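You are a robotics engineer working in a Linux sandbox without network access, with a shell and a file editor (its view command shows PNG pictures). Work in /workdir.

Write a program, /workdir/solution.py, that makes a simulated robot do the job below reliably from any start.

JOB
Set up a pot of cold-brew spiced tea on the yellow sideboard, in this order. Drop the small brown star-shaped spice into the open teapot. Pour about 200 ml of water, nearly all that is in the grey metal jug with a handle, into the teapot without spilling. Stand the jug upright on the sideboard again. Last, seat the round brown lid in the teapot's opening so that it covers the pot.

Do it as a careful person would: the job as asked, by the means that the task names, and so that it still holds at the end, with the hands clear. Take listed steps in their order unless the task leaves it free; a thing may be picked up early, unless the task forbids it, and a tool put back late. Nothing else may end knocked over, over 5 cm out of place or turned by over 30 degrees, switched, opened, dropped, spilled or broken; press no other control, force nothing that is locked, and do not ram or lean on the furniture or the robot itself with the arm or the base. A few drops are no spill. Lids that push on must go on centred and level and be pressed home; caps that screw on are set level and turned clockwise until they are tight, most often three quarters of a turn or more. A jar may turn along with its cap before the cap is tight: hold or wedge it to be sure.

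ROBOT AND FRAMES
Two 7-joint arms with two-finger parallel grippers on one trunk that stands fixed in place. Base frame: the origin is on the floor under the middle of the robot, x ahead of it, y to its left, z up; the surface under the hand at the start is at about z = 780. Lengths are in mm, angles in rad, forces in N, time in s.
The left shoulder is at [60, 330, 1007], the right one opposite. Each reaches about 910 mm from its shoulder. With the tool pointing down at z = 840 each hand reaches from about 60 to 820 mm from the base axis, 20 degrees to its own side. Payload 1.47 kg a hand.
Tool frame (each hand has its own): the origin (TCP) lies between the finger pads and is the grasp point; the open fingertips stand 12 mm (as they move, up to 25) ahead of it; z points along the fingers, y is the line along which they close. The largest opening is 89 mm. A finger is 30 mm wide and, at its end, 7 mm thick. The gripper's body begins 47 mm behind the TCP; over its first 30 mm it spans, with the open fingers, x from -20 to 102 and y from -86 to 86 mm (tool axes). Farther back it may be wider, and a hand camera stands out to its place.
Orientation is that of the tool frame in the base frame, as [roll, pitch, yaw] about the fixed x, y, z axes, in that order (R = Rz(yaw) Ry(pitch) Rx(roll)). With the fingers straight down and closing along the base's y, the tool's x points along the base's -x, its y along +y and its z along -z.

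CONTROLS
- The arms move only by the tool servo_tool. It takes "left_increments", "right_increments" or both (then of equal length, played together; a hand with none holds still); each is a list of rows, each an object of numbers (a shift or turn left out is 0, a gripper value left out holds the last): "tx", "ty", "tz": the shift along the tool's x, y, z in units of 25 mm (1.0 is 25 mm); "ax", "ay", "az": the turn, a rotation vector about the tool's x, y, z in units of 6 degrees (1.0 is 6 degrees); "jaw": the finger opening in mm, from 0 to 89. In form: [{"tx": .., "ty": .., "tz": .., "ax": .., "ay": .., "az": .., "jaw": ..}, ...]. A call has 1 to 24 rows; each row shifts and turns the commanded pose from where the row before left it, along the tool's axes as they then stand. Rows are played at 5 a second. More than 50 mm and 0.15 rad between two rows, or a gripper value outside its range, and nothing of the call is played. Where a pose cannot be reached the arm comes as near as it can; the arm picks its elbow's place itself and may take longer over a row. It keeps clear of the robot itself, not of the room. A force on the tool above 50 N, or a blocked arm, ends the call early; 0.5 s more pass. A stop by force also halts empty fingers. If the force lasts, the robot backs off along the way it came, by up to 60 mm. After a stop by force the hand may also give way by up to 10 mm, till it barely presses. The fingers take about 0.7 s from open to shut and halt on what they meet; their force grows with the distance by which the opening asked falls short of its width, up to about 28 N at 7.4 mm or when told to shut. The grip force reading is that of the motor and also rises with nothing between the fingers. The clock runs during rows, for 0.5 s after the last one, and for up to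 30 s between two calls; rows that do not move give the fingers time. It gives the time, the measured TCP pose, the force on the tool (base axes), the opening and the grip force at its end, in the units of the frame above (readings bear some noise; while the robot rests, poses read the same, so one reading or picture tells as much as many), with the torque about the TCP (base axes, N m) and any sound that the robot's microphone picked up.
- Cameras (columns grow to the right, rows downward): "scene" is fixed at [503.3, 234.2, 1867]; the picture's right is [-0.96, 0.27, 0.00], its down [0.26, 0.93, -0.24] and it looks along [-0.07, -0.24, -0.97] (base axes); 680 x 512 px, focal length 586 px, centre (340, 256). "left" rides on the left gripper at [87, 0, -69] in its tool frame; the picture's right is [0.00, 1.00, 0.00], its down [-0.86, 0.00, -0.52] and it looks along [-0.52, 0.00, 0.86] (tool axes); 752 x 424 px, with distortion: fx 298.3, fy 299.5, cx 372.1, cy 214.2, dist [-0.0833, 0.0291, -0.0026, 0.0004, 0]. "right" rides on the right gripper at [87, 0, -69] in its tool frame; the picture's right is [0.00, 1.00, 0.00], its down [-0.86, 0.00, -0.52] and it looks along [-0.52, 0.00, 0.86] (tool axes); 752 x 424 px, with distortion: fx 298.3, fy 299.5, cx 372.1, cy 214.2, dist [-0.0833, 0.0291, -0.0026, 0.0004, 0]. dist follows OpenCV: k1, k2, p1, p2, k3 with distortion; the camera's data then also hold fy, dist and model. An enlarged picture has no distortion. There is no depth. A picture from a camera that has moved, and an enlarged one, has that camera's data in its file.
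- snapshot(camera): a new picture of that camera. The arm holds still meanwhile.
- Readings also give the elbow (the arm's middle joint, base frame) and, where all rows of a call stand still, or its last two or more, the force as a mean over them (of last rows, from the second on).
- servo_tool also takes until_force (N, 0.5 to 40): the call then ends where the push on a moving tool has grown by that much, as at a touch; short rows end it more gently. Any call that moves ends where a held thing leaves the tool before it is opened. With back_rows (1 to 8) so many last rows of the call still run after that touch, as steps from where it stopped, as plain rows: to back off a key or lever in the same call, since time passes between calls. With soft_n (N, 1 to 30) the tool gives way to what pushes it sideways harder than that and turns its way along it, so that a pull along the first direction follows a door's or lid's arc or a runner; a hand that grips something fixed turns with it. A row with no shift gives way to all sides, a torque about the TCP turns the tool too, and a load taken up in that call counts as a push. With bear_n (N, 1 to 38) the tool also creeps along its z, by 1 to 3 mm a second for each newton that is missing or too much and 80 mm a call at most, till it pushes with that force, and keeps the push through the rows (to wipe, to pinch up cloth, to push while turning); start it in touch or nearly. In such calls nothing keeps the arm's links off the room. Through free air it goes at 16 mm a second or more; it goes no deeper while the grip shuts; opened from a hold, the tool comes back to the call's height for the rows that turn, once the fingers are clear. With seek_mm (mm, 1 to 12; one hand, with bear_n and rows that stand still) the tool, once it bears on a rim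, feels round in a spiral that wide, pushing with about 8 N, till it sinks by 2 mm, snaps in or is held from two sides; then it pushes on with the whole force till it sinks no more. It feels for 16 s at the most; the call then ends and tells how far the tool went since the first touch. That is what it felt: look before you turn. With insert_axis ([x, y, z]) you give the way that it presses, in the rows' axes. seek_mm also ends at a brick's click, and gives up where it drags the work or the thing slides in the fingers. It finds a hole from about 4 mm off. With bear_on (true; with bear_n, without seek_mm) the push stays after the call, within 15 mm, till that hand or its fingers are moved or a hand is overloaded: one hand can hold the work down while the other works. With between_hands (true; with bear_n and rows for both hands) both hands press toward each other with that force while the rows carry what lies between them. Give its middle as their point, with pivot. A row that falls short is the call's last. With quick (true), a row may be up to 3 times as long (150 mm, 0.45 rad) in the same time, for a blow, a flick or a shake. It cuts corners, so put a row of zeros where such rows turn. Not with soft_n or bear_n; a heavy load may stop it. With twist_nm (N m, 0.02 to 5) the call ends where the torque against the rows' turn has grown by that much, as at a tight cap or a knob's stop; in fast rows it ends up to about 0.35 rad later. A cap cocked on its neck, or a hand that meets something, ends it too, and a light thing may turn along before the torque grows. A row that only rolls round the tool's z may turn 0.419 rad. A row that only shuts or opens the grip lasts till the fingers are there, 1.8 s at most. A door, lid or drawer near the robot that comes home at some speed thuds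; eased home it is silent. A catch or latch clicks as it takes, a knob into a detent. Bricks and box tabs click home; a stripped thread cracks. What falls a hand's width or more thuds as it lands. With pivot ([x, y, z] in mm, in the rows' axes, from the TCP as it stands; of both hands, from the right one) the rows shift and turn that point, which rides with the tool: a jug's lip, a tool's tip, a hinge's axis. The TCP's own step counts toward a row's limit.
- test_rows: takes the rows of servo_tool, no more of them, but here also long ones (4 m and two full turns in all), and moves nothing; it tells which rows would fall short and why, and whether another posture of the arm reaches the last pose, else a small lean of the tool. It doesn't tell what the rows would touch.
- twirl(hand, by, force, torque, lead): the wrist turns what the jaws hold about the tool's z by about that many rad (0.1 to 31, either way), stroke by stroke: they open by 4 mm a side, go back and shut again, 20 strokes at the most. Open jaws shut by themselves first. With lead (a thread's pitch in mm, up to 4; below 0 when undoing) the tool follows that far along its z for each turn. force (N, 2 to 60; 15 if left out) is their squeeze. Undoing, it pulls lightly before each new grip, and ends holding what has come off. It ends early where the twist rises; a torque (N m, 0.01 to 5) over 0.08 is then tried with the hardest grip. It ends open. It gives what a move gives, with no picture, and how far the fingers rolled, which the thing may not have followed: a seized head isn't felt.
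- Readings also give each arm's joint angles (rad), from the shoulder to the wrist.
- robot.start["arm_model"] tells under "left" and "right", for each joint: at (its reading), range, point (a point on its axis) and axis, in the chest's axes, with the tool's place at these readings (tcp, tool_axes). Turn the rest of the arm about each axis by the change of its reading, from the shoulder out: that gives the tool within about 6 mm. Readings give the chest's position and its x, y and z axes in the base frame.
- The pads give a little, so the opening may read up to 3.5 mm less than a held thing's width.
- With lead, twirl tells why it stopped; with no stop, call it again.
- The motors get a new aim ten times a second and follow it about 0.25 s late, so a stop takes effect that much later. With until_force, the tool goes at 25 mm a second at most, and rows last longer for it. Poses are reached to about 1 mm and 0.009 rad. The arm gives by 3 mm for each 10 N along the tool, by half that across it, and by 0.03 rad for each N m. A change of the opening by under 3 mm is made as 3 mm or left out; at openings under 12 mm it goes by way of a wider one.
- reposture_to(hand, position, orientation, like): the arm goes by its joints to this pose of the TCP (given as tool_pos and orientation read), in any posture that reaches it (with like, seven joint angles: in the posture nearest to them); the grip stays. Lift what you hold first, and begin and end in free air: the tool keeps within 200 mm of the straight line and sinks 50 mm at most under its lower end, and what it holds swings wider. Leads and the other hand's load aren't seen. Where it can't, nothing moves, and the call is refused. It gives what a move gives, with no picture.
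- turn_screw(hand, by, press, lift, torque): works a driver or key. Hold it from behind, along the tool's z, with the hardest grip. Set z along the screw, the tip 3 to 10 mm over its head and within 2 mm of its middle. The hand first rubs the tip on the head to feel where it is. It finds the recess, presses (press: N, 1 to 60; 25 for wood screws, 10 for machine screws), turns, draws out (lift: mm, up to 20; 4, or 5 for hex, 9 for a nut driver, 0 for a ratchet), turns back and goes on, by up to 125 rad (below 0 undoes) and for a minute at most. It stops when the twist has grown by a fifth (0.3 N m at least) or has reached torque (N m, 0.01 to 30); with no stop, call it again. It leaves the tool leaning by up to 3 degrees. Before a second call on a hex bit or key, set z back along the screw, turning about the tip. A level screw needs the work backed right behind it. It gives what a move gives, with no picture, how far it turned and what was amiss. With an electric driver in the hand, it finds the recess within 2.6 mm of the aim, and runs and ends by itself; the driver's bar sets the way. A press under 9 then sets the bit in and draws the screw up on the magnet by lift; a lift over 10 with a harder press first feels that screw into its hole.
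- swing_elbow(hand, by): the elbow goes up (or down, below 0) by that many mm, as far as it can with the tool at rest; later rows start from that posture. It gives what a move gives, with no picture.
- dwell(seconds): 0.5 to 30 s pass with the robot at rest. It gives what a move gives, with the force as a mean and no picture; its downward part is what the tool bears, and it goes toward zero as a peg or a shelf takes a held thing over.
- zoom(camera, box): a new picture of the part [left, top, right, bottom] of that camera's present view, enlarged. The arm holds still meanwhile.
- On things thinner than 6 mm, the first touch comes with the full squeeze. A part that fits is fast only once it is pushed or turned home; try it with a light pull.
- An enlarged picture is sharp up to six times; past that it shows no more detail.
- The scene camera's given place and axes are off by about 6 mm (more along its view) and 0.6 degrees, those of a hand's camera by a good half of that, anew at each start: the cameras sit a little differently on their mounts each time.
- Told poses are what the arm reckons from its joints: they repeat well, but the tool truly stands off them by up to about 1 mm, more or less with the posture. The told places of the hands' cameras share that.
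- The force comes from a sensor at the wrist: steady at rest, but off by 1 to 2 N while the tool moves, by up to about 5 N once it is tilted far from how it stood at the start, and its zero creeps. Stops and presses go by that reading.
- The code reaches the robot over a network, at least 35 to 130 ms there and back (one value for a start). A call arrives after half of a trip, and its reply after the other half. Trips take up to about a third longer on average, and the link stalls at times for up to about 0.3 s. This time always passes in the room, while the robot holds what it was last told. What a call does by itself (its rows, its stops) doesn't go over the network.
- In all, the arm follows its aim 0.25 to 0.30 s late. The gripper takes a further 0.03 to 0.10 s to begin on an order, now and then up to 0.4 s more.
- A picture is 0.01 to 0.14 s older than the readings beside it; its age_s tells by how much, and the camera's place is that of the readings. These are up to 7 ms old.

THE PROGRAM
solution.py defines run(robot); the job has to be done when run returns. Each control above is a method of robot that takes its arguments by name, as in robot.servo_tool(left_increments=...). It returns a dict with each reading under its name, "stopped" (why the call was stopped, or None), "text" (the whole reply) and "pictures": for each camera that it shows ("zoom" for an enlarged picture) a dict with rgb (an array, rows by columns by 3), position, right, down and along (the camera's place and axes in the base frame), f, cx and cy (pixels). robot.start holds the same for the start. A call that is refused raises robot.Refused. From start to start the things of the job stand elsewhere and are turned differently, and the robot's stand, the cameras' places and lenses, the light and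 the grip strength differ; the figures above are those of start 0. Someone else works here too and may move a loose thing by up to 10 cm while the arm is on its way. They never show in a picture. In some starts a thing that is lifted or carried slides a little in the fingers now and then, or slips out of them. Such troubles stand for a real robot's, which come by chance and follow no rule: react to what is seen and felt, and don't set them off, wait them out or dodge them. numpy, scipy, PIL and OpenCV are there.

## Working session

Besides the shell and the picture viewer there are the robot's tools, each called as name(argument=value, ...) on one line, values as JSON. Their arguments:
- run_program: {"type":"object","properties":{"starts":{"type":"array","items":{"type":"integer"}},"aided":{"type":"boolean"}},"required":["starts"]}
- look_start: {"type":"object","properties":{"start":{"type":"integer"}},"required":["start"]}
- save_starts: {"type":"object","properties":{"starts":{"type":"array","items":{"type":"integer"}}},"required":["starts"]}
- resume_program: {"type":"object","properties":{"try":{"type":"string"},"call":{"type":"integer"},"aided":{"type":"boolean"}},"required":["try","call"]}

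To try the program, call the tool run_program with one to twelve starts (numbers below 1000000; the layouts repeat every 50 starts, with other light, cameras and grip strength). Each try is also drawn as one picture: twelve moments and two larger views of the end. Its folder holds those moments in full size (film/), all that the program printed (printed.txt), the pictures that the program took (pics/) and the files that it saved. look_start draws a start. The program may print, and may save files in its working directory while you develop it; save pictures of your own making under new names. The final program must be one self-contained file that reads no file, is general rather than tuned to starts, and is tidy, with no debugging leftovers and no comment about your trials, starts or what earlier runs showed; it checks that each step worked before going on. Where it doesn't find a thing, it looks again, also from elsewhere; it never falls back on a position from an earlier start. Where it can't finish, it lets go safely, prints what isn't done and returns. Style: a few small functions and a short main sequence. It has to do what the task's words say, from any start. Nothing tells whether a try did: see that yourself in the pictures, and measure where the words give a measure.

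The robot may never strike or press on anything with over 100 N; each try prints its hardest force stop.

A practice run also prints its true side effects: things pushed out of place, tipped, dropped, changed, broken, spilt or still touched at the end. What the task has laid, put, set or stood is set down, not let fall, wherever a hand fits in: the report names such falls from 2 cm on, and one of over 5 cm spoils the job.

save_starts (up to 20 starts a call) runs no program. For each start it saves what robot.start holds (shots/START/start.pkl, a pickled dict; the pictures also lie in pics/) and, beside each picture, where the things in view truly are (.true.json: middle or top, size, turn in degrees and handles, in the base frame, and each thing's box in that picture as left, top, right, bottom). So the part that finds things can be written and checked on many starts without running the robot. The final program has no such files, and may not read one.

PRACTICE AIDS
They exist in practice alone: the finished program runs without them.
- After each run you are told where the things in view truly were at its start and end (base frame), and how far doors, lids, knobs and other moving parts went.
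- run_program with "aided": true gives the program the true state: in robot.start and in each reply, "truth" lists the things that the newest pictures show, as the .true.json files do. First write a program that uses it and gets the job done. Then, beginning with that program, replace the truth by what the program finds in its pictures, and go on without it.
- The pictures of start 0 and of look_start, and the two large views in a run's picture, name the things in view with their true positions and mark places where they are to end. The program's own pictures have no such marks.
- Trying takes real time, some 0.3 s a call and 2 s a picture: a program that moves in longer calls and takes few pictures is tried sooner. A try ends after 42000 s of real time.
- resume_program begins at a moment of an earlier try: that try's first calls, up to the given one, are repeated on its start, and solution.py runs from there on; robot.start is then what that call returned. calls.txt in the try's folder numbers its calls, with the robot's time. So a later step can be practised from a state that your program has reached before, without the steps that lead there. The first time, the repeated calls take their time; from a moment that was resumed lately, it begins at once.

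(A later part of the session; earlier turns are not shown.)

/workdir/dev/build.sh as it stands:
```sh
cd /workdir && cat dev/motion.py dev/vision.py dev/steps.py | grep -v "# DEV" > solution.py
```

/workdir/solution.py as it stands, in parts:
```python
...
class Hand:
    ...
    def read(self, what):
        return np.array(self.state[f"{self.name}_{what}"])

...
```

```bash
cd /workdir && sh dev/build.sh && python3 -c "import ast;ast.parse(open('/workdir/solution.py').read())" && cp solution.py dev/final_v3.py && grep -c "" solution.py && grep -n "print\|DROPS" solution.py
```

```text
640
627:            print(f"Trouble: {trouble}")
639:            print("Not done:", "; ".join(list(steps)[count:]))
```

run_program(starts=[205,206,207,208,209,210,211,212,213,214,216,217])

```text
start 205: the program ran to its end; ended at 258 s after 157 calls; force stops 0; side effects: none; picture: runs/057_start205/film.png
truly, at the start (base frame, mm): star anise middle [439.0, -138.0, 784.0], turned 23.0 degrees; teapot middle [423.0, 33.0, 839.0], turned 179.0 degrees; pewter jug middle [316.0, -121.0, 850.0], turned -173.0 degrees; yellow sideboard top top [505.0, 305.0, 780.0], turned -90.0 degrees; teapot lid middle [318.0, 301.0, 800.0], turned 85.0 degrees; parsley plant middle [450.0, 330.0, 889.0], turned -90.0 degrees; right buffet lamp middle [510.0, -370.0, 1180.0], turned 180.0 degrees
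truly, at the end (base frame, mm): teapot middle [423.0, 33.0, 839.0], turned 179.0 degrees; pewter jug middle [320.0, -118.0, 850.0], turned -177.0 degrees; yellow sideboard top top [505.0, 305.0, 780.0], turned -90.0 degrees; teapot lid middle [421.0, 31.0, 909.0], turned -178.0 degrees; parsley plant middle [450.0, 330.0, 889.0], turned -90.0 degrees; right buffet lamp middle [510.0, -370.0, 1180.0], turned 180.0 degrees; fruit bowl middle [430.0, 550.0, 816.0], turned -90.0 degrees; yellow sideboard ring drawer middle [411.0, -232.0, 664.0], slid to 0.0 (shut 0.0, open 323.0)
truly, parts that move: yellow sideboard ring drawer slides from 0 (shut) to 323 (open) mm: 0 at the start, 0 to 0 on the way, 0 at the end; yellow sideboard linen drawer slides from 0 (shut) to 323 (open) mm: 0 at the start, 0 to 0 on the way, 0 at the end
Trouble: stopped in row 5 (left hand): the held thing left the tool; the commanded pose is now the measured one

start 206: the program ran to its end; ended at 229 s after 132 calls; force stops 0; side effects: none; picture: runs/057_start206/film.png
truly, at the start (base frame, mm): star anise middle [510.0, 22.0, 784.0], turned 17.0 degrees; teapot middle [597.0, -139.0, 839.0], turned 169.0 degrees; pewter jug middle [355.0, -178.0, 850.0], turned -2.0 degrees; yellow sideboard top top [505.0, 255.0, 780.0], turned -90.0 degrees; teapot lid middle [372.0, 140.0, 800.0], turned -164.0 degrees; parsley plant middle [450.0, 280.0, 889.0], turned -90.0 degrees; right buffet lamp middle [510.0, -420.0, 1180.0], turned 180.0 degrees
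truly, at the end (base frame, mm): teapot middle [597.0, -139.0, 839.0], turned 169.0 degrees; pewter jug middle [347.0, -177.0, 850.0], turned 8.0 degrees; yellow sideboard top top [505.0, 255.0, 780.0], turned -90.0 degrees; teapot lid middle [593.0, -135.0, 909.0], turned 36.0 degrees; parsley plant middle [450.0, 280.0, 889.0], turned -90.0 degrees; right buffet lamp middle [510.0, -420.0, 1180.0], turned 180.0 degrees; fruit bowl middle [430.0, 500.0, 816.0], turned -90.0 degrees; yellow sideboard ring drawer middle [411.0, -282.0, 664.0], slid to 0.0 (shut 0.0, open 323.0)
truly, parts that move: yellow sideboard ring drawer slides from 0 (shut) to 323 (open) mm: 0 at the start, 0 to 0 on the way, 0 at the end

start 207: the program ran to its end; ended at 234 s after 131 calls; force stops 0; side effects: none; picture: runs/057_start207/film.png
truly, at the start (base frame, mm): star anise middle [306.0, -23.0, 784.0], turned 43.0 degrees; teapot middle [575.0, 36.0, 839.0], turned 11.0 degrees; pewter jug middle [400.0, -181.0, 850.0], turned -90.0 degrees; yellow sideboard top top [505.0, 355.0, 780.0], turned -90.0 degrees; teapot lid middle [413.0, 220.0, 800.0], turned 100.0 degrees; parsley plant middle [450.0, 380.0, 889.0], turned -90.0 degrees; right buffet lamp middle [510.0, -320.0, 1180.0], turned 180.0 degrees
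truly, at the end (base frame, mm): teapot middle [575.0, 36.0, 839.0], turned 11.0 degrees; pewter jug middle [398.0, -179.0, 850.0], turned -93.0 degrees; yellow sideboard top top [505.0, 355.0, 780.0], turned -90.0 degrees; teapot lid middle [580.0, 37.0, 909.0], turned 88.0 degrees; parsley plant middle [450.0, 380.0, 889.0], turned -90.0 degrees; right buffet lamp middle [510.0, -320.0, 1180.0], turned 180.0 degrees; yellow sideboard ring drawer middle [411.0, -182.0, 664.0], slid to 0.0 (shut 0.0, open 323.0); fruit bowl middle [430.0, 600.0, 816.0], turned -90.0 degrees
truly, parts that move: yellow sideboard ring drawer slides from 0 (shut) to 323 (open) mm: 0 at the start, 0 to 0 on the way, 0 at the end

start 208: the program ran to its end; ended at 282 s after 156 calls; force stops 0; side effects: none; picture: runs/057_start208/film.png
truly, at the start (base frame, mm): star anise middle [493.0, -118.0, 784.0], turned -81.0 degrees; teapot middle [598.0, 101.0, 839.0], turned -15.0 degrees; pewter jug middle [292.0, -255.0, 850.0], turned 80.0 degrees; yellow sideboard top top [505.0, 305.0, 780.0], turned -90.0 degrees; teapot lid middle [389.0, -33.0, 800.0], turned -113.0 degrees; parsley plant middle [450.0, 330.0, 889.0], turned -90.0 degrees; right buffet lamp middle [510.0, -370.0, 1180.0], turned 180.0 degrees
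truly, at the end (base frame, mm): teapot middle [598.0, 101.0, 839.0], turned -15.0 degrees; pewter jug middle [285.0, -257.0, 850.0], turned 80.0 degrees; yellow sideboard top top [505.0, 305.0, 780.0], turned -90.0 degrees; teapot lid middle [602.0, 100.0, 909.0], turned -90.0 degrees; parsley plant middle [450.0, 330.0, 889.0], turned -90.0 degrees; right buffet lamp middle [510.0, -370.0, 1180.0], turned 180.0 degrees; fruit bowl middle [430.0, 550.0, 816.0], turned -90.0 degrees; yellow sideboard ring drawer middle [411.0, -232.0, 664.0], slid to 0.0 (shut 0.0, open 323.0)
truly, parts that move: yellow sideboard ring drawer slides from 0 (shut) to 323 (open) mm: 0 at the start, 0 to 0 on the way, 0 at the end
Trouble: the lid is not square in the fingers

start 209: the program ran to its end; ended at 273 s after 162 calls; force stops 0; side effects: none; picture: runs/057_start209/film.png
truly, at the start (base frame, mm): star anise middle [363.0, -162.0, 784.0], turned -158.0 degrees; teapot middle [563.0, 48.0, 839.0], turned -68.0 degrees; pewter jug middle [450.0, -181.0, 850.0], turned -90.0 degrees; yellow sideboard top top [555.0, 355.0, 780.0], turned -90.0 degrees; teapot lid middle [352.0, 106.0, 800.0], turned 57.0 degrees; right buffet lamp middle [560.0, -320.0, 1180.0], turned 180.0 degrees; parsley plant middle [500.0, 380.0, 889.0], turned -90.0 degrees
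truly, at the end (base frame, mm): teapot middle [563.0, 48.0, 839.0], turned -67.0 degrees; pewter jug middle [453.0, -175.0, 850.0], turned -95.0 degrees; yellow sideboard top top [555.0, 355.0, 780.0], turned -90.0 degrees; teapot lid middle [564.0, 44.0, 909.0], turned 69.0 degrees; parsley plant middle [500.0, 380.0, 889.0], turned -90.0 degrees; right buffet lamp middle [560.0, -320.0, 1180.0], turned 180.0 degrees; yellow sideboard ring drawer middle [461.0, -182.0, 664.0], slid to 0.0 (shut 0.0, open 323.0)
truly, parts that move: yellow sideboard ring drawer slides from 0 (shut) to 323 (open) mm: 0 at the start, 0 to 0 on the way, 0 at the end
Trouble: the jug slid in the fingers

start 210: the program ran to its end; ended at 220 s after 130 calls; force stops 0; side effects: none; picture: runs/057_start210/film.png
truly, at the start (base frame, mm): star anise middle [255.0, 126.0, 784.0], turned 25.0 degrees; teapot middle [569.0, -84.0, 839.0], turned 58.0 degrees; pewter jug middle [237.0, -285.0, 850.0], turned -84.0 degrees; yellow sideboard top top [455.0, 255.0, 780.0], turned -90.0 degrees; teapot lid middle [374.0, 142.0, 800.0], turned -8.0 degrees; right buffet lamp middle [460.0, -420.0, 1180.0], turned 180.0 degrees; parsley plant middle [400.0, 280.0, 889.0], turned -90.0 degrees
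truly, at the end (base frame, mm): teapot middle [569.0, -84.0, 839.0], turned 58.0 degrees; pewter jug middle [231.0, -282.0, 850.0], turned -86.0 degrees; yellow sideboard top top [455.0, 255.0, 780.0], turned -90.0 degrees; teapot lid middle [570.0, -80.0, 909.0], turned -76.0 degrees; parsley plant middle [400.0, 280.0, 889.0], turned -90.0 degrees; right buffet lamp middle [460.0, -420.0, 1180.0], turned 180.0 degrees; fruit bowl middle [380.0, 500.0, 816.0], turned -90.0 degrees
truly, parts that move: yellow sideboard linen drawer slides from 0 (shut) to 323 (open) mm: 0 at the start, 0 to 0 on the way, 0 at the end

start 211: the program ran to its end; ended at 262 s after 155 calls; force stops 0; side effects: none; picture: runs/057_start211/film.png
truly, at the start (base frame, mm): star anise middle [326.0, -30.0, 784.0], turned -143.0 degrees; teapot middle [500.0, 74.0, 839.0], turned -90.0 degrees; pewter jug middle [400.0, -231.0, 850.0], turned -90.0 degrees; yellow sideboard top top [505.0, 305.0, 780.0], turned -90.0 degrees; teapot lid middle [293.0, 102.0, 800.0], turned 82.0 degrees; parsley plant middle [450.0, 330.0, 889.0], turned -90.0 degrees; right buffet lamp middle [510.0, -370.0, 1180.0], turned -180.0 degrees
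truly, at the end (base frame, mm): teapot middle [500.0, 74.0, 839.0], turned -90.0 degrees; pewter jug middle [394.0, -229.0, 850.0], turned -91.0 degrees; yellow sideboard top top [505.0, 305.0, 780.0], turned -90.0 degrees; teapot lid middle [499.0, 70.0, 909.0], turned 59.0 degrees; parsley plant middle [450.0, 330.0, 889.0], turned -90.0 degrees; right buffet lamp middle [510.0, -370.0, 1180.0], turned -180.0 degrees; fruit bowl middle [430.0, 550.0, 816.0], turned -90.0 degrees; yellow sideboard ring drawer middle [411.0, -232.0, 664.0], slid to 0.0 (shut 0.0, open 323.0)
truly, parts that move: yellow sideboard ring drawer slides from 0 (shut) to 323 (open) mm: 0 at the start, 0 to 0 on the way, 0 at the end
Trouble: the lid is not square in the fingers

start 212: the program ran to its end; ended at 274 s after 156 calls; force stops 0; side effects: none; picture: runs/057_start212/film.png
truly, at the start (base frame, mm): star anise middle [339.0, -101.0, 784.0], turned 118.0 degrees; teapot middle [623.0, 34.0, 839.0], turned 14.0 degrees; pewter jug middle [539.0, -193.0, 850.0], turned 8.0 degrees; yellow sideboard top top [555.0, 255.0, 780.0], turned -90.0 degrees; teapot lid middle [337.0, 142.0, 800.0], turned 17.0 degrees; parsley plant middle [500.0, 280.0, 889.0], turned -90.0 degrees
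truly, at the end (base frame, mm): teapot middle [623.0, 34.0, 839.0], turned 14.0 degrees; pewter jug middle [535.0, -190.0, 850.0], turned 12.0 degrees; yellow sideboard top top [555.0, 255.0, 780.0], turned -90.0 degrees; teapot lid middle [626.0, 33.0, 909.0], turned 47.0 degrees; parsley plant middle [500.0, 280.0, 889.0], turned -90.0 degrees; fruit bowl middle [480.0, 500.0, 816.0], turned -90.0 degrees; right buffet lamp middle [560.0, -420.0, 1180.0], turned 180.0 degrees; yellow sideboard ring drawer middle [461.0, -282.0, 664.0], slid to 0.0 (shut 0.0, open 323.0)
truly, parts that move: yellow sideboard ring drawer slides from 0 (shut) to 323 (open) mm: 0 at the start, 0 to 0 on the way, 0 at the end; yellow sideboard linen drawer slides from 0 (shut) to 323 (open) mm: 0 at the start, 0 to 0 on the way, 0 at the end
Trouble: the lid is not square in the fingers

start 213: the program ran to its end; ended at 239 s after 131 calls; force stops 0; side effects: none; picture: runs/057_start213/film.png
truly, at the start (base frame, mm): star anise middle [370.0, 14.0, 784.0], turned 79.0 degrees; teapot middle [524.0, 64.0, 839.0], turned 94.0 degrees; pewter jug middle [563.0, -160.0, 850.0], turned 177.0 degrees; yellow sideboard top top [555.0, 255.0, 780.0], turned -90.0 degrees; teapot lid middle [371.0, 146.0, 800.0], turned 9.0 degrees; parsley plant middle [500.0, 280.0, 889.0], turned -90.0 degrees
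truly, at the end (base frame, mm): teapot middle [524.0, 64.0, 839.0], turned 94.0 degrees; pewter jug middle [566.0, -156.0, 850.0], turned 175.0 degrees; yellow sideboard top top [555.0, 255.0, 780.0], turned -90.0 degrees; teapot lid middle [525.0, 68.0, 909.0], turned 56.0 degrees; parsley plant middle [500.0, 280.0, 889.0], turned -90.0 degrees; fruit bowl middle [480.0, 500.0, 816.0], turned -90.0 degrees; right buffet lamp middle [560.0, -420.0, 1180.0], turned 180.0 degrees; yellow sideboard ring drawer middle [461.0, -282.0, 664.0], slid to 0.0 (shut 0.0, open 323.0)
truly, parts that move: yellow sideboard ring drawer slides from 0 (shut) to 323 (open) mm: 0 at the start, 0 to 0 on the way, 0 at the end

start 214: the program ran to its end; ended at 221 s after 130 calls; force stops 0; side effects: none; picture: runs/057_start214/film.png
truly, at the start (base frame, mm): star anise middle [297.0, 235.0, 784.0], turned -29.0 degrees; teapot middle [506.0, 70.0, 839.0], turned 0.0 degrees; pewter jug middle [485.0, -99.0, 850.0], turned -98.0 degrees; yellow sideboard top top [505.0, 355.0, 780.0], turned -90.0 degrees; teapot lid middle [553.0, 235.0, 800.0], turned -152.0 degrees; parsley plant middle [450.0, 380.0, 889.0], turned -90.0 degrees; right buffet lamp middle [510.0, -320.0, 1180.0], turned 180.0 degrees
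truly, at the end (base frame, mm): teapot middle [506.0, 70.0, 839.0], turned 0.0 degrees; pewter jug middle [482.0, -95.0, 850.0], turned -100.0 degrees; yellow sideboard top top [505.0, 355.0, 780.0], turned -90.0 degrees; teapot lid middle [511.0, 70.0, 909.0], turned -141.0 degrees; parsley plant middle [450.0, 380.0, 889.0], turned -90.0 degrees; right buffet lamp middle [510.0, -320.0, 1180.0], turned 180.0 degrees; yellow sideboard ring drawer middle [411.0, -182.0, 664.0], slid to 0.0 (shut 0.0, open 323.0); fruit bowl middle [430.0, 600.0, 816.0], turned -90.0 degrees
truly, parts that move: yellow sideboard ring drawer slides from 0 (shut) to 323 (open) mm: 0 at the start, 0 to 0 on the way, 0 at the end

start 216: the program ran to its end; ended at 240 s after 130 calls; force stops 0; side effects: none; picture: runs/057_start216/film.png
truly, at the start (base frame, mm): star anise middle [447.0, 179.0, 784.0], turned 98.0 degrees; teapot middle [645.0, 33.0, 839.0], turned -15.0 degrees; pewter jug middle [504.0, -154.0, 850.0], turned 169.0 degrees; yellow sideboard top top [555.0, 305.0, 780.0], turned -90.0 degrees; teapot lid middle [348.0, 283.0, 800.0], turned 106.0 degrees; parsley plant middle [500.0, 330.0, 889.0], turned -90.0 degrees; right buffet lamp middle [560.0, -370.0, 1180.0], turned 180.0 degrees
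truly, at the end (base frame, mm): teapot middle [645.0, 33.0, 839.0], turned -15.0 degrees; pewter jug middle [507.0, -152.0, 850.0], turned 166.0 degrees; yellow sideboard top top [555.0, 305.0, 780.0], turned -90.0 degrees; teapot lid middle [649.0, 32.0, 909.0], turned 119.0 degrees; parsley plant middle [500.0, 330.0, 889.0], turned -90.0 degrees; right buffet lamp middle [560.0, -370.0, 1180.0], turned 180.0 degrees; fruit bowl middle [480.0, 550.0, 816.0], turned -90.0 degrees; yellow sideboard ring drawer middle [461.0, -232.0, 664.0], slid to 0.0 (shut 0.0, open 323.0)
truly, parts that move: yellow sideboard ring drawer slides from 0 (shut) to 323 (open) mm: 0 at the start, 0 to 0 on the way, 0 at the end

start 217: the program ran to its end; ended at 214 s after 130 calls; force stops 0; side effects: none; picture: runs/057_start217/film.png
truly, at the start (base frame, mm): star anise middle [394.0, 182.0, 784.0], turned -12.0 degrees; teapot middle [496.0, -73.0, 839.0], turned -90.0 degrees; pewter jug middle [270.0, -138.0, 850.0], turned -82.0 degrees; yellow sideboard top top [455.0, 255.0, 780.0], turned -90.0 degrees; teapot lid middle [246.0, 118.0, 800.0], turned -16.0 degrees; parsley plant middle [400.0, 280.0, 889.0], turned -90.0 degrees; right buffet lamp middle [460.0, -420.0, 1180.0], turned -180.0 degrees
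truly, at the end (base frame, mm): teapot middle [496.0, -73.0, 839.0], turned -89.0 degrees; pewter jug middle [269.0, -128.0, 850.0], turned -82.0 degrees; yellow sideboard top top [455.0, 255.0, 780.0], turned -90.0 degrees; teapot lid middle [496.0, -76.0, 909.0], turned -5.0 degrees; parsley plant middle [400.0, 280.0, 889.0], turned -90.0 degrees; right buffet lamp middle [460.0, -420.0, 1180.0], turned -180.0 degrees; fruit bowl middle [380.0, 500.0, 816.0], turned -90.0 degrees
```

```bash
cd /workdir && cmp solution.py dev/final_v3.py && cat solution.py && cat dev/check.py && ls runs | tail -30
```

```text
"""Sets up cold-brew tea: spice into the teapot, water after it, jug back on the sideboard, lid on the pot."""
from types import SimpleNamespace

import cv2
import numpy as np
from scipy.ndimage import gaussian_filter1d
from scipy.spatial.transform import Rotation

UP = np.array([0.0, 0.0, 1.0])
# Height at which each thing is seen: the spice's top, the lid's edge, the openings, the leaves, the lamp's foot.
LEVEL = dict(star=786, lid=790, teapot=893, jug=921, plant=950, lamp=790)
# Each thing as upright cylinders: (distance along its handle, radius, top).
BULK = dict(star=[], lid=[(0, 43, 820)], plant=[(0, 72, 1000)], lamp=[(0, 68, 830), (0, 50, 1600)],
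            jug=[(0, 50, 921), (62, 12, 902), (85, 12, 895)],
            teapot=[(0, 70, 885), (0, 45, 899)] + [(out, 18, 899) for out in (-115, -88, 88, 115)])
# The hand as balls in the tool frame: (x, y, z, radius).
HAND = np.array([[0, 22, 12, 14], [0, -22, 12, 14], [0, 38, -25, 16], [0, -38, -25, 16], [0, 52, -68, 20],
                 [0, -52, -68, 20], [0, 15, -90, 38], [0, -15, -90, 38], [-40, 0, -110, 20], [50, 0, -95, 22],
                 [85, 0, -85, 24], [0, 0, -150, 40], [0, 0, -200, 40], [0, 0, -260, 55]], float)
# Where a hand stands to look over the sideboard.
LOOKOUTS = [(370, 150), (370, -150), (470, 40), (290, -60), (290, 270), (430, -100)]
# How far the jug is tipped, in degrees, and the loss of weight, in N, from which it then counts as emptied.
SWEEPS = [(92, 1.7), (102, 1.1)]
JUG_CARRY = 1048  # height of the hand at which the jug's foot clears the teapot
OPEN = 44  # finger opening for taking and letting go


class Trouble(Exception):
    """A step did not go as it should."""


def require(condition, complaint):
    if not condition:
        raise Trouble(complaint)


def toward(degrees):
    return np.array([np.cos(np.radians(degrees)), np.sin(np.radians(degrees)), 0.0])


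def wrap(degrees):
    return (degrees + 180) % 360 - 180


def at_height(place, z):
    return np.array([place[0], place[1], z])


def axes(turn):
    """The tool's axes for a turn: (roll, pitch, yaw) in degrees, counted from fingers down and camera ahead."""
    return Rotation.from_euler("xyz", np.add(turn, [180, 0, 0]), degrees=True).as_matrix()


class Hand:
    """One arm. The left one travels above the plant; the right one travels lower, under the lamp's shade."""

    def __init__(self, robot, name):
        self.robot, self.name, self.state = robot, name, robot.start
        self.side, self.high, rest = (1, 1060, 0) if name == "left" else (-1, 1000, 35)
        self.shoulder = np.add(robot.start["chest position"], robot.start["arm_model"][name]["point"][0])
        self.home = at_height(self.shoulder + 200 * toward(rest), self.high + 40), (0, -30, rest)
        self.mount = mount_error(self, colours(robot.start["pictures"][name]))
        self.load, self.taken = None, None

    def read(self, what):
        return np.array(self.state[f"{self.name}_{what}"])

    def bearing(self, place):
        return np.degrees(np.arctan2(place[1] - self.shoulder[1], place[0] - self.shoulder[0]))

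    def slack(self, place, turn):
        """How far this pose is from stretching or folding the arm fully."""
        ahead = axes(turn)[:, 2]
        wrist = place - 247 * ahead - self.shoulder
        span = np.hypot(wrist @ ahead, np.linalg.norm(np.cross(wrist, ahead)) - 76)
        return min(649 - span, span - 140)

    def pose(self):
        place = self.read("tool_pos")
        roll, pitch, yaw = np.degrees(self.read("orientation"))
        wound = self.bearing(place) + self.side * np.degrees(self.read("joint angles")[6])
        return place, np.array([wrap(roll - 180), pitch, wound + wrap(yaw - wound)])

    def rows(self, poses, step, swing=7):
        place, turn = self.pose()
        rows = []
        for goal, goal_turn in poses:
            count = int(max(np.linalg.norm(goal - place) / step, np.linalg.norm(goal_turn - turn) / swing)) + 1
            shift, twist = (goal - place) / count, (goal_turn - turn) / count
            for _ in range(count):
                spin = Rotation.from_matrix(axes(turn).T @ axes(turn + twist)).as_rotvec(degrees=True)
                row = np.r_[shift @ axes(turn) / 25, spin / 6].tolist()
                rows.append(dict(zip(("tx", "ty", "tz", "ax", "ay", "az"), row)))
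                place, turn = place + shift, turn + twist
        return rows

    def play(self, rows, **guard):
        for first in range(0, len(rows), 24):
            self.state = self.robot.servo_tool(**{f"{self.name}_increments": rows[first:first + 24]}, **guard)
            if self.state["stopped"]:
                break
        return self.state["stopped"]

    def arrived(self, place):
        require(not self.state["stopped"], self.state["stopped"])
        require(np.linalg.norm(self.pose()[0] - place) < 8, f"the {self.name} hand fell short")

    def follow(self, poses, step=25, swing=5):
        self.play(self.rows(poses, step, swing))
        self.arrived(poses[-1][0])

    def go(self, place, turn, **pace):
        self.follow([(place, turn)], **pace)

    def travel(self, place, turn):
        """Goes by the joints, so that the elbow ends up straight above the line from shoulder to hand."""
        bearing = self.bearing(place)
        like = np.radians([-self.side * bearing, -20, 0, 110, 0, 80, self.side * (turn[2] - bearing)])
        try:
            self.state = self.robot.reposture_to(hand=self.name, position=place.tolist(), like=like.tolist(),
                                                 orientation=np.radians(wrap(np.add(turn, [180, 0, 0]))).tolist())
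        except self.robot.Refused:
            self.go(place, turn)
        self.arrived(place)

    def rise(self, z, **pace):
        place, turn = self.pose()
        self.go(at_height(place, z), turn, **pace)

    def lower(self, z, step, force=5):
        """Goes straight down, and tells whether the hand touched something on the way."""
        place, turn = self.pose()
        return bool(self.play(self.rows([(at_height(place, z), turn)], step), until_force=force))

    def carry(self, place, turn):
        """The jug goes in a straight line, so that it stays upright."""
        if self.load == "jug":
            self.go(place, turn, step=20)
        else:
            self.travel(place, turn)

    def clear(self, z):
        """Goes straight up to this height, or as near to it as the arm reaches."""
        place, turn = self.pose()
        if place[2] < z - 10:
            self.play(self.rows([(at_height(place, z), turn)], 25))

    def park(self):
        self.clear(self.high)
        if np.linalg.norm(self.pose()[0] - self.home[0]) > 10:
            self.travel(*self.home)

    def jaw(self, opening):
        self.play([{"jaw": float(opening)}])

    def width(self):
        return float(self.read("grip_width"))

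    def holds(self):
        return self.load and self.width() > 5 and self.read("gripper_force") > 3

    def let_go(self):
        self.jaw(OPEN)
        self.load = None

    def weigh(self, seconds):
        self.state = self.robot.dwell(seconds=seconds)
        return -self.read("mean force")[2]

    def look(self):
        view = self.robot.snapshot(camera=self.name)["pictures"][self.name]
        return colours(dict(view, position=view["position"] - axes(self.pose()[1]) @ self.mount))


# The colours met on circles around each thing's middle, as (radius, colour), and the radii of its sharp edges.
PATTERN = dict(star=[(3, "brown"), (8, "brown"), (21, "yellow")],
               lid=[(20, "brown"), (37, "brown"), (49, "yellow")],
               teapot=[(33, "dull"), (42, "brown")],
               jug=[(25, "dull"), (36, "grey"), (48, "yellow")],
               plant=[(10, "green"), (25, "green"), (40, "green")],
               lamp=[(45, "brass"), (63, "brass"), (78, "yellow")])
EDGES = dict(lid=[43], teapot=[38.5], jug=[39, 42.3], plant=[45], lamp=[70])
# How well colours and outline have to fit for a thing to count as found.
SURE = dict(star=(0.68, 0.09), lid=(0.25, 0.5), teapot=(0.66, 0.42), jug=(0.12, 0.64), plant=(0.5, 0), lamp=(0.25, 0.3))


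def colours(view):
    """Adds to a picture its tones, relative to the sideboard's yellow, and a map of each colour that matters."""
    def over(tone, level):
        return np.clip(0.5 + 8 * (tone - level), 0, 1)

    rgb = cv2.GaussianBlur(view["rgb"].astype(np.float32), (0, 0), 0.7)
    rgb[..., 0] = np.maximum(rgb[..., 0], 1.33 * rgb[..., 1] * (rgb[..., 0] > 248))  # red clips first in bright light
    yellowness = rgb[..., 1] - rgb[..., 2]
    tones = np.log((rgb + 8) / (np.median(rgb[yellowness >= np.percentile(yellowness, 85)], axis=0) + 8))
    red, blue, dark = tones[..., 0] - tones[..., 1], tones[..., 2] - tones[..., 1], -tones[..., 1]
    yellow = over(np.where(dark < 0.1, 0.6, 0.35), blue) * over(0.75, dark) * over(0.18, abs(red))
    grey = over(0.05, red) * over(blue, 0.42) * over(red, -0.35) * (1 - yellow)
    brown = over(red, 0.04) * over(dark, 0.45) * over(1.7, dark) * over(np.maximum(blue, red), 0.17)
    brass = over(dark, 0.25) * over(1, dark) * over(0.2, abs(red)) * over(0.65, blue) * over(blue, 0.1)
    return dict(view, tones=tones, yellow=yellow, grey=grey, dull=np.maximum(grey, over(dark, 1.45)), brown=brown,
                green=over(-0.35, red), brass=brass, pewter=grey * over(1.25, dark))


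def sample(view, layer, points):
    """What a layer of the picture shows at these points in the room."""
    camera = np.float32([view["right"], view["down"], view["along"]])
    x, y, z = np.moveaxis(np.float32(points - view["position"]) @ camera.T, -1, 0)
    x, y = x / np.maximum(z, 1), y / np.maximum(z, 1)
    k1, k2, p1, p2, _ = map(float, view["dist"])
    r = x * x + y * y
    x, y = (x * (1 + k1 * r + k2 * r * r) + 2 * p1 * x * y + p2 * (r + 2 * x * x),
            y * (1 + k1 * r + k2 * r * r) + 2 * p2 * x * y + p1 * (r + 2 * y * y))
    column, row = view["cx"] - 0.5 + view["f"] * x, view["cy"] - 0.5 + view["fy"] * y
    return cv2.remap(view[layer], column, row, cv2.INTER_LINEAR)


def contrast(view, these, those):
    return np.tanh(2 * np.linalg.norm(sample(view, "tones", these) - sample(view, "tones", those), axis=-1))


def circle(count):
    return np.array([toward(angle) for angle in np.arange(count) * 360 / count])


def grid(reach, step):
    return np.stack(np.meshgrid(*(np.arange(-span, span + 0.1, step) for span in reach)), axis=-1).reshape(-1, 3)


def mount_error(hand, view):
    """How far the camera sits off its given place, in the tool's axes, told by the outline of the open fingers."""
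    place, turn = hand.pose()
    corners = np.array([[-15, 0, -18], [-15, 0, 11.7], [14.5, 0, 11.5], [14.5, 6.5, 11.5], [15, 6.5, -2]])
    edge = np.linspace(corners[:-1], corners[1:], 12)[1:-1] + [0, hand.width() / 2, 0]
    inward, error = np.array([[1, 0, 0], [0, 0, -1], [-1, 0, 0], [0, -0.7, 0]]), 0
    for reach, step, half in (((18, 10, 18), 1, 1.5), ((1.5, 1.5, 1.5), 0.25, 1)):
        errors = (error + grid(reach, step))[:, None]
        fit = np.prod([contrast(view, *(place + (errors + (edge + way * inward).reshape(-1, 3) * side) @ axes(turn).T
                                        for way in (half, -half))).mean(axis=1) for side in (1, [1, -1, 1])], axis=0)
        error = errors[fit.argmax(), 0]
    return error * (fit.max() > 0.55)


def likeness(view, name, places):
    return np.prod([sample(view, colour, places[:, None] + radius * circle(20)).mean(axis=1)
                    for radius, colour in PATTERN[name]], axis=0)


def fit_outline(view, name, place, reach, plane=np.eye(3)):
    """The middle, within reach along the plane's axes, around which round edges or the star's points show best."""
    ring = circle(60) @ plane.T
    for step, half in ((2, 2), (0.5, 1.2)):
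        places = (place + grid(reach, step) @ plane.T)[:, None]
        if name == "star":
            fit = abs(np.fft.rfft(sample(view, "tones", places + 13 * ring)[..., 1])[:, 8]) / 30
        else:
            fit = np.mean([contrast(view, places + (radius - half) * ring, places + (radius + half) * ring)
                           for radius in EDGES[name]], axis=(0, 2))
        place, reach = places[fit.argmax(), 0], np.minimum(reach, 2)
    return place, fit.max()


def sightings(view, name, near, reach):
    """The places around `near` where a picture shows this thing, each with a score."""
    places = at_height(near, LEVEL[name]) + grid((*reach, 0), 5)
    fit = likeness(view, name, places)
    for _ in range(5):
        rough = places[fit.argmax()]
        fit[np.linalg.norm(places - rough, axis=1) < 35] = 0
        place, outline = fit_outline(view, name, rough, (6, 6, 0) if name == "star" else (8, 8, 6))
        colour, ray = likeness(view, name, place[None])[0], place - view["position"]
        if colour > SURE[name][0] and outline > SURE[name][1]:
            yield colour * outline, place + ray * (LEVEL[name] - place[2]) / ray[2]


def locate(views, name, near, reach):
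    found = [sighting for view in views for sighting in sightings(view, name, near, np.broadcast_to(reach, 2))]
    return max(found, key=lambda sighting: sighting[0])[1] if found else None


def spout_angle(views, opening):
    """The direction of the line through the teapot's spout and handle."""
    out, drop = np.array([[-118, -105, -95, 85, 100, 115], [14, 36, 59, 24, 27, 55]])[..., None]
    return best_angle(sum(sample(view, "brown", opening + out * circle(360)[:, None] - drop * UP) for view in views))


def handle_angle(view, rim):
    """The direction of the jug's handle, in a picture from straight above."""
    out, drop = np.array([[58, 64, 70, 76, 82], [26, 29, 33, 38, 45]])[..., None]
    bar, aside = rim + out * circle(360)[:, None] - drop * UP, 9 * np.cross(UP, circle(360))[:, None]
    ridge = np.minimum(contrast(view, bar, bar + aside), contrast(view, bar, bar - aside))
    return best_angle(ridge * sample(view, "pewter", bar))


def best_angle(fit):
    return gaussian_filter1d(fit.sum(axis=1), 3, mode="wrap").argmax()


def jug_slide(hand, limit=12):
    """How far the jug has slid down the fingers, told by the step from its dark inside to its bright rim."""
    view, (place, turn) = hand.look(), hand.pose()
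    shifts = grid((0, 10, 27), 0.5) + [0, 0, 23]
    arc = 39 * np.array([toward(angle) for angle in range(-36, 37, 3)])
    rim = shifts[:, None] + [0, -33, -39] + arc + 0.1 * arc[:, 1:2] * UP
    outside, inside = (sample(view, "tones", place + (rim + step * UP) @ axes(turn).T)[..., 1] for step in (1, -1))
    hidden = inside == 0  # the rim of a jug that has not slid may lie below the picture's edge
    fit = np.where(hidden, 0.45, np.tanh(2 * (outside - inside))).mean(axis=1)
    require(7 < hand.width() < 14 and fit.max() > 0.4, "the jug is not square in the fingers")
    require(shifts[fit.argmax(), 2] < limit, "the jug slid in the fingers")
    return max(shifts[fit.argmax(), 2], 0)
< truncated lines 312-333 >
...  views.append(hand.look())
        hand.park()
        places = {name: locate(views, name, (475, -50), (325, 495)) for name in LEVEL}
        scene = {name: (place, 0) for name, place in places.items() if place is not None}
        if len(views) > 1 and scene.keys() >= {"teapot", "jug", "lid", *needed}:
            break
    for name in ("teapot", *needed):
        require(name in scene, f"the {name} was not found")
    scene["teapot"] = places["teapot"], spout_angle(views, places["teapot"])
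    if "jug" in scene:
        scene["jug"] = inspect_jug(hands[1], places["jug"])
    return scene


def room(hand, poses, scene, skip):
    """The least room, in mm, that the hand has from the things around it and from the end of its reach."""
    posts = np.array([[*(place + out * toward(angle))[:2], radius, top] for name, (place, angle) in scene.items()
                      if name not in skip for out, radius, top in BULK[name]] + [[0, 0, 0, 0]])
    least = 35
    for place, turn in poses:
        balls = place + HAND[:, :3] @ axes(turn).T
        aside = np.linalg.norm(balls[:, None, :2] - posts[:, :2], axis=2) - posts[:, 2]
        above = balls[:, None, 2] - posts[:, 3]
        least = min(least, (np.maximum(aside, above) - HAND[:, 3:]).min(), hand.slack(place, turn) + 10)
    return least


def best_grip(hands, scene, name, grip, pitches, delivery):
    """The hand, place and turn that take a thing from above and deliver it with the most room to spare."""
    options = []
    for hand, other in (hands, hands[::-1]):
        for pitch in pitches:
            for swing in range(-150, 151, 15):
                turn = (0, pitch, hand.bearing(scene[name][0]) + swing)
                place = grip(scene[name][0], turn)
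                poses = [(place, turn), (at_height(place, hand.high), turn), delivery(hand, scene["teapot"][0], pitch)]
                apart = np.linalg.norm((place - other.home[0])[:2]) - 220
                ease = 4 * hand.side - 0.8 * abs(pitch) - 0.01 * abs(swing)
                options.append((min(room(hand, poses, scene, [name]), apart) + ease, hand, place, turn))
    return max(options, key=lambda option: option[0])[1:]


def close_in(hand, scene, name, place, turn, opening=OPEN):
    """Comes down to just over a thing, correcting the aim by the hand's camera."""
    hand.jaw(opening)
    hand.travel(at_height(place, hand.high), turn)
    for height in (min(150, hand.high - place[2]), 75):
        require(not hand.lower(place[2] + height, step=20, force=10), f"the hand met something over the {name}")
        spot = locate([hand.look()], name, scene[name][0], 25)
        require(spot is not None, f"the {name} is no longer where it was")
        place, scene[name] = place + spot - scene[name][0], (spot, scene[name][1])
        hand.go(place + height * UP, turn)
    hand.load, hand.taken = name, (place, turn)
    return place


def put_back(hand):
    """Sets what the hand still holds down where it was taken, feeling for the sideboard, and lets go."""
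    if not hand.holds():
        return
    (place, turn), high = hand.taken, JUG_CARRY if hand.load == "jug" else hand.high
    if np.linalg.norm((hand.pose()[0] - place)[:2]) > 10:
        hand.clear(high)
        hand.carry(at_height(place, high), turn)
    hand.rise(min(hand.pose()[0][2], place[2] + 70))
    hand.lower(place[2] - 16, step=4)
    hand.let_go()


def sight_teapot(hand, scene, offset, turn):
    """Finds the teapot's opening anew, with the hand standing so that its load is not in the way."""
    for shift in ([0, 0, 0], [-70, 0, 0], [0, 80, 0], [0, -80, 0]):
        spot = scene["teapot"][0] + shift
        for _ in range(3):
            hand.carry(spot - axes(turn) @ offset, turn)
            view = hand.look()
            aim, spot = spot, locate([view], "teapot", spot, 130)
            if spot is None:
                break
            if np.linalg.norm(spot - aim) < 15:
                return spot, view
    raise Trouble("the teapot's opening was not found")


def spice_grip(star, turn):
    return star - axes(turn) @ [0.35 * turn[1], 0, 20]


def over_teapot(hand, opening, pitch=0):
    turn = (0, -20, hand.bearing(opening))
    return opening + 56 * UP - 22 * axes(turn)[:, 2], turn


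def pinch_spice(hand):
    """The spice is brittle: the fingers shut in small steps, and only till it holds them well apart."""
    for opening in range(35, 19, -3):
        hand.jaw(opening)
        if hand.width() > opening + 3.6:
            return
    hand.let_go()
    raise Trouble("the fingers missed the spice")


def drop_spice(hands, done):
    """Pinches the spice off the sideboard and lets it go inside the teapot's opening."""
    scene = survey(hands) if done.dropped else survey(hands, "star")
    if "star" not in scene:
        return
    hand, place, turn = best_grip(hands, scene, "star", spice_grip, (0, 8, 16, 24, 30), over_teapot)
    place = close_in(hand, scene, "star", place, turn, 50)
    require(not hand.lower(place[2] + 12, step=20), "the hand met something over the spice")
    hand.lower(place[2] - 12, step=3)
    hand.rise(hand.pose()[0][2] + 2)
    pinch_spice(hand)
    hand.rise(hand.high)
    opening, _ = sight_teapot(hand, scene, [0, 0, 195], over_teapot(hand, scene["teapot"][0])[1])
    require(hand.holds(), "the spice slipped out")
    done.dropped = True
    above, lean = over_teapot(hand, opening)
    hand.go(above, lean)
    require(not hand.lower(above[2] - 52, step=15), "the fingers met the teapot")
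    require(likeness(hand.look(), "teapot", opening[None])[0] > 0.4, "the teapot is no longer where it was")
    hand.let_go()
    hand.park()
    require("star" not in survey(hands), "the spice is still on the sideboard")


def jug_lean(slid):
    """The jug's wall slopes, so it leans back in the fingers: the less, the further it has slid."""
    return 7.5 - 0.4 * slid


def pouring(opening, heading, tilt, slid=0):
    """The pose that holds the jug at this tilt with its lip over the opening and its foot above the teapot."""
    turn = np.array([-tilt - jug_lean(slid), 0, heading + 90])
    out = np.interp(tilt, [0, 40, 60], [-210, -42, 12])
    up = np.interp(tilt, [0, 40, 60, 68, 88, 92, 104], [196, 156, 98, 67, 21, 21, 31])
    return opening + out * toward(heading) + up * UP - axes(turn) @ [0, -74.5 - 0.25 * slid, 1.3 * slid - 46], turn


def best_heading(hand, scene):
    """The way the jug is to pour: with room for the hand, and well off the forearm's line."""
    def score(heading):
        poses = [pouring(scene["teapot"][0], heading, tilt) for tilt in range(0, 105, 8)]
        return room(hand, poses, scene, ["jug", "teapot"]) - 0.2 * abs(heading + 8)

    return max(hand.bearing(scene["teapot"][0]) - np.arange(20, 61, 5), key=score)


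def best_pinch(hand, scene):
    """Where to pinch the jug's wall: on one of its facets, well away from the handle."""
    (rim, handle), options = scene["jug"], []
    for off in (-112.5, -90, -67.5, 67.5, 90, 112.5):
        place = rim + 42 * toward(handle + off) - 38 * UP
        swing = wrap(handle + off + 90 - hand.bearing(place))
        turn = (0, 0, hand.bearing(place) + swing)
        score = room(hand, [(place, turn), (at_height(place, JUG_CARRY), turn)], scene, ["jug"])
        options.append((score - 0.05 * abs(swing - 50) - 0.2 * abs(off) - 100 * (abs(swing) > 155), place, turn))
    return max(options, key=lambda option: option[0])[1:]


def tip_jug(hand, opening, heading, done):
    """Pours in one even sweep, as a halting stream sprays, and notes the weight that left the jug."""
    def tip(end, count):
        tilts = np.linspace(-hand.pose()[1][0] - jug_lean(slid), end, count + 1)[1:]
        hand.follow([pouring(opening, heading, tilt, slid) for tilt in tilts], step=40, swing=7)

    slid = jug_slide(hand)
    try:
        tip(60, 24)
        for end, enough in SWEEPS:
            slid = jug_slide(hand, 20)
            tip(60, 1)
            before = hand.weigh(2)
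            tip(end, 24)
            hand.weigh(1.5)
            tip(60, 8)
            done.poured += before - hand.weigh(2)
            done.emptied = done.poured > enough
            if done.emptied:
                break
    finally:
        tip(0, 20)


def pour_water(hands, done):
    """Takes the jug by its wall, empties it into the teapot and stands it back in its place."""
    scene = survey(hands, "jug")
    if done.emptied:
        return
    hand = hands[1]
    heading = best_heading(hand, scene)
    place, turn = best_pinch(hand, scene)
    place = close_in(hand, scene, "jug", place, turn)
    require(not hand.lower(place[2], step=20, force=6), "the fingers met the jug")
    hand.jaw(0)
    jug_slide(hand)
    hand.rise(JUG_CARRY, step=5)
    jug_slide(hand)
    opening, _ = sight_teapot(hand, scene, [-10, 135, JUG_CARRY - LEVEL["teapot"]], (0, 0, heading + 90))
    tip_jug(hand, opening, heading, done)
    put_back(hand)
    hand.rise(hand.high)
    require(locate([hand.look()], "jug", scene["jug"][0], 30) is not None, "the jug is not standing in its place")
    require(done.emptied, "too little water left the jug")


def lid_grip(lid, turn):
    return lid + 24 * UP - 16 * axes(turn)[:, 2]


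def lid_slide(hand, view):
    """How far the held lid is off its place in the fingers, in the tool's axes."""
    (place, now), turn = hand.pose(), hand.taken[1]
    plane = axes(now) @ axes(turn).T
    meant = place - plane @ lid_grip(1.5 * UP, turn)
    middle, outline = fit_outline(view, "lid", meant, (10, 8, 10), plane)
    require(15 < hand.width() < 24 and outline > 0.5, "the lid is not square in the fingers")
    require(np.linalg.norm(middle - meant) < 9, "the lid slid in the fingers")
    return (middle - meant) @ axes(now)


def seating(hand, opening, pitch):
    """The pose that holds the lid level, 40 mm over its seat, turned from the arm's line only as reach demands."""
    for swing in range(0, 151, 30):
        turn = (0, pitch, hand.bearing(opening) - swing * hand.side * (pitch > 0))
        place = lid_grip(opening + 46 * UP, turn)
        if hand.slack(place + 30 * UP, turn) > 15:
            break
    return place, turn


def sink_lid(hand, above, turn):
    """Lowers the lid till it touches, there and then round about, until it goes all the way into the opening."""
    for shift in [0, *4 * circle(6)]:
        hand.go(above + shift - 18 * UP, turn)
        touched = hand.lower(above[2] - 48, step=3)
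        require(touched and hand.width() > 15, "the lid did not meet the teapot")
        if 36.5 < above[2] - hand.pose()[0][2] < 45:
            return
        hand.rise(above[2] - 18)
    raise Trouble("the lid did not sink into the opening")


def retake_lid(hand, above, turn):
    """A lid that slipped out over the teapot may lie askew on it, so it is taken up again."""
    if not hand.holds():
        hand.go(above, turn)
        hand.jaw(70)
        hand.lower(above[2] - 40, step=5)
        hand.jaw(0)


def seat_lid(hands, done):
    """Takes the lid by its knob and sinks it into the teapot's opening."""
    scene = survey(hands, "lid")
    hand, place, turn = best_grip(hands, scene, "lid", lid_grip, (-16, -8, 0, 8, 16), seating)
    place = close_in(hand, scene, "lid", place, turn)
    require(not hand.lower(place[2], step=20), "the fingers met the lid")
    hand.jaw(0)
    overlook = (0, -20, hand.bearing(scene["teapot"][0]))
    lid_slide(hand, hand.look())
    hand.rise(hand.high, step=12)
    opening, view = sight_teapot(hand, scene, [50, 0, 205], overlook)
    above, level = seating(hand, opening, turn[1])
    above = above - axes(level) @ lid_slide(hand, view)
    try:
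        hand.travel(above + 30 * UP, level)
        sink_lid(hand, above, level)
    except Trouble:
        retake_lid(hand, above, level)
        raise
    hand.let_go()
    hand.rise(above[2] + 30)
    hand.travel(opening - axes(overlook) @ [20, 0, 160], overlook)
    require(locate([hand.look()], "teapot", opening, 20) is None, "the teapot is still open")


def draw_back(hands):
    for hand in hands:
        put_back(hand)
        hand.park()


def attempt(hands, step, done):
    """Tries a step a few times, with the hands drawn back before and after; tells whether it was done."""
    for _ in range(6):
        try:
            try:
                draw_back(hands)
                step(hands, done)
                return True
            finally:
                draw_back(hands)
        except (Trouble, hands[0].robot.Refused) as trouble:
            print(f"Trouble: {trouble}")
    return False


def run(robot):
    hands = [Hand(robot, "left"), Hand(robot, "right")]
    done = SimpleNamespace(dropped=False, poured=0.0, emptied=False)
    steps = {"dropping the spice into the teapot": drop_spice,
             "pouring the water and standing the jug up again": pour_water,
             "seating the lid": seat_lid}
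    for count, step in enumerate(steps.values()):
        if not attempt(hands, step, done):
            print("Not done:", "; ".join(list(steps)[count:]))
            return
"""per try: spice in the fingers inside the pot, pot before the lid, jug after pouring, lid on"""
import sys,json; sys.path.insert(0,'/workdir/dev')
from ds import *
exec(open('/workdir/dev/motion.py').read()+open('/workdir/dev/vision.py').read())
def load(f):
    v={k:(np.array(x) if isinstance(x,list) else x) for k,x in json.load(open(f)).items()}; v['rgb']=np.array(Image.open(f[:-4]+'png').convert('RGB')); v['file']=f; return v
def bright(im): return (255*(im/255.)**0.6).astype(np.uint8)
ims=[]
for p in sys.argv[1].split():
  for r in sorted(glob.glob('/workdir/'+p)):
    V=[load(f) for f in sorted(glob.glob(r+'/pics/*.json')) if '000_' not in f and 'true' not in f]
    last=V[-1]; A=np.array([last['right'],last['down'],last['along']]).T@np.array([[0,1,0],[-.857,0,-.515],[-.515,0,.857]])
    pot=last['position']+A@(np.array([20,0,160])-[87,0,-69])
    inpot=[v for v in V if np.linalg.norm(v['position']-pot)<140 and v['position'][2]<1022]
    jugv=[v for v in V if 'right' in v['file'] and abs(v['position'][2]-1134.6)<6 and v['along'][2]<-.97 and np.linalg.norm((v['position']-pot)[:2])>80]
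    jv=jugv[-1]; rim=locate([colours(jv)],'jug',jv['position'],70)
    D=np.diag([-1,-1,1]); n=r.split('start')[1]
    row=[cv2.resize(inpot[-1]['rgb'][40:400,196:556],(201,201),interpolation=cv2.INTER_AREA) if inpot else np.zeros((201,201,3),np.uint8),
         patch(V[-2],pot,70,.7,D),patch(jv,rim if rim is not None else at_height(jv['position'],921),50,.5,D),patch(last,pot,70,.7,D)]
    ims+=[label(bright(im),n) for im in row]
sheet(ims,'/tmp/a.png',8)
054_start200
054_start201
054_start202
054_start203
054_start204
055_start30
055_start31
055_start32
055_start33
055_start34
055_start35
055_start36
055_start37
055_start38
055_start39
056_start224
056_start229
056_start233
057_start205
057_start206
057_start207
057_start208
057_start209
057_start210
057_start211
057_start212
057_start213
057_start214
057_start216
057_start217
```

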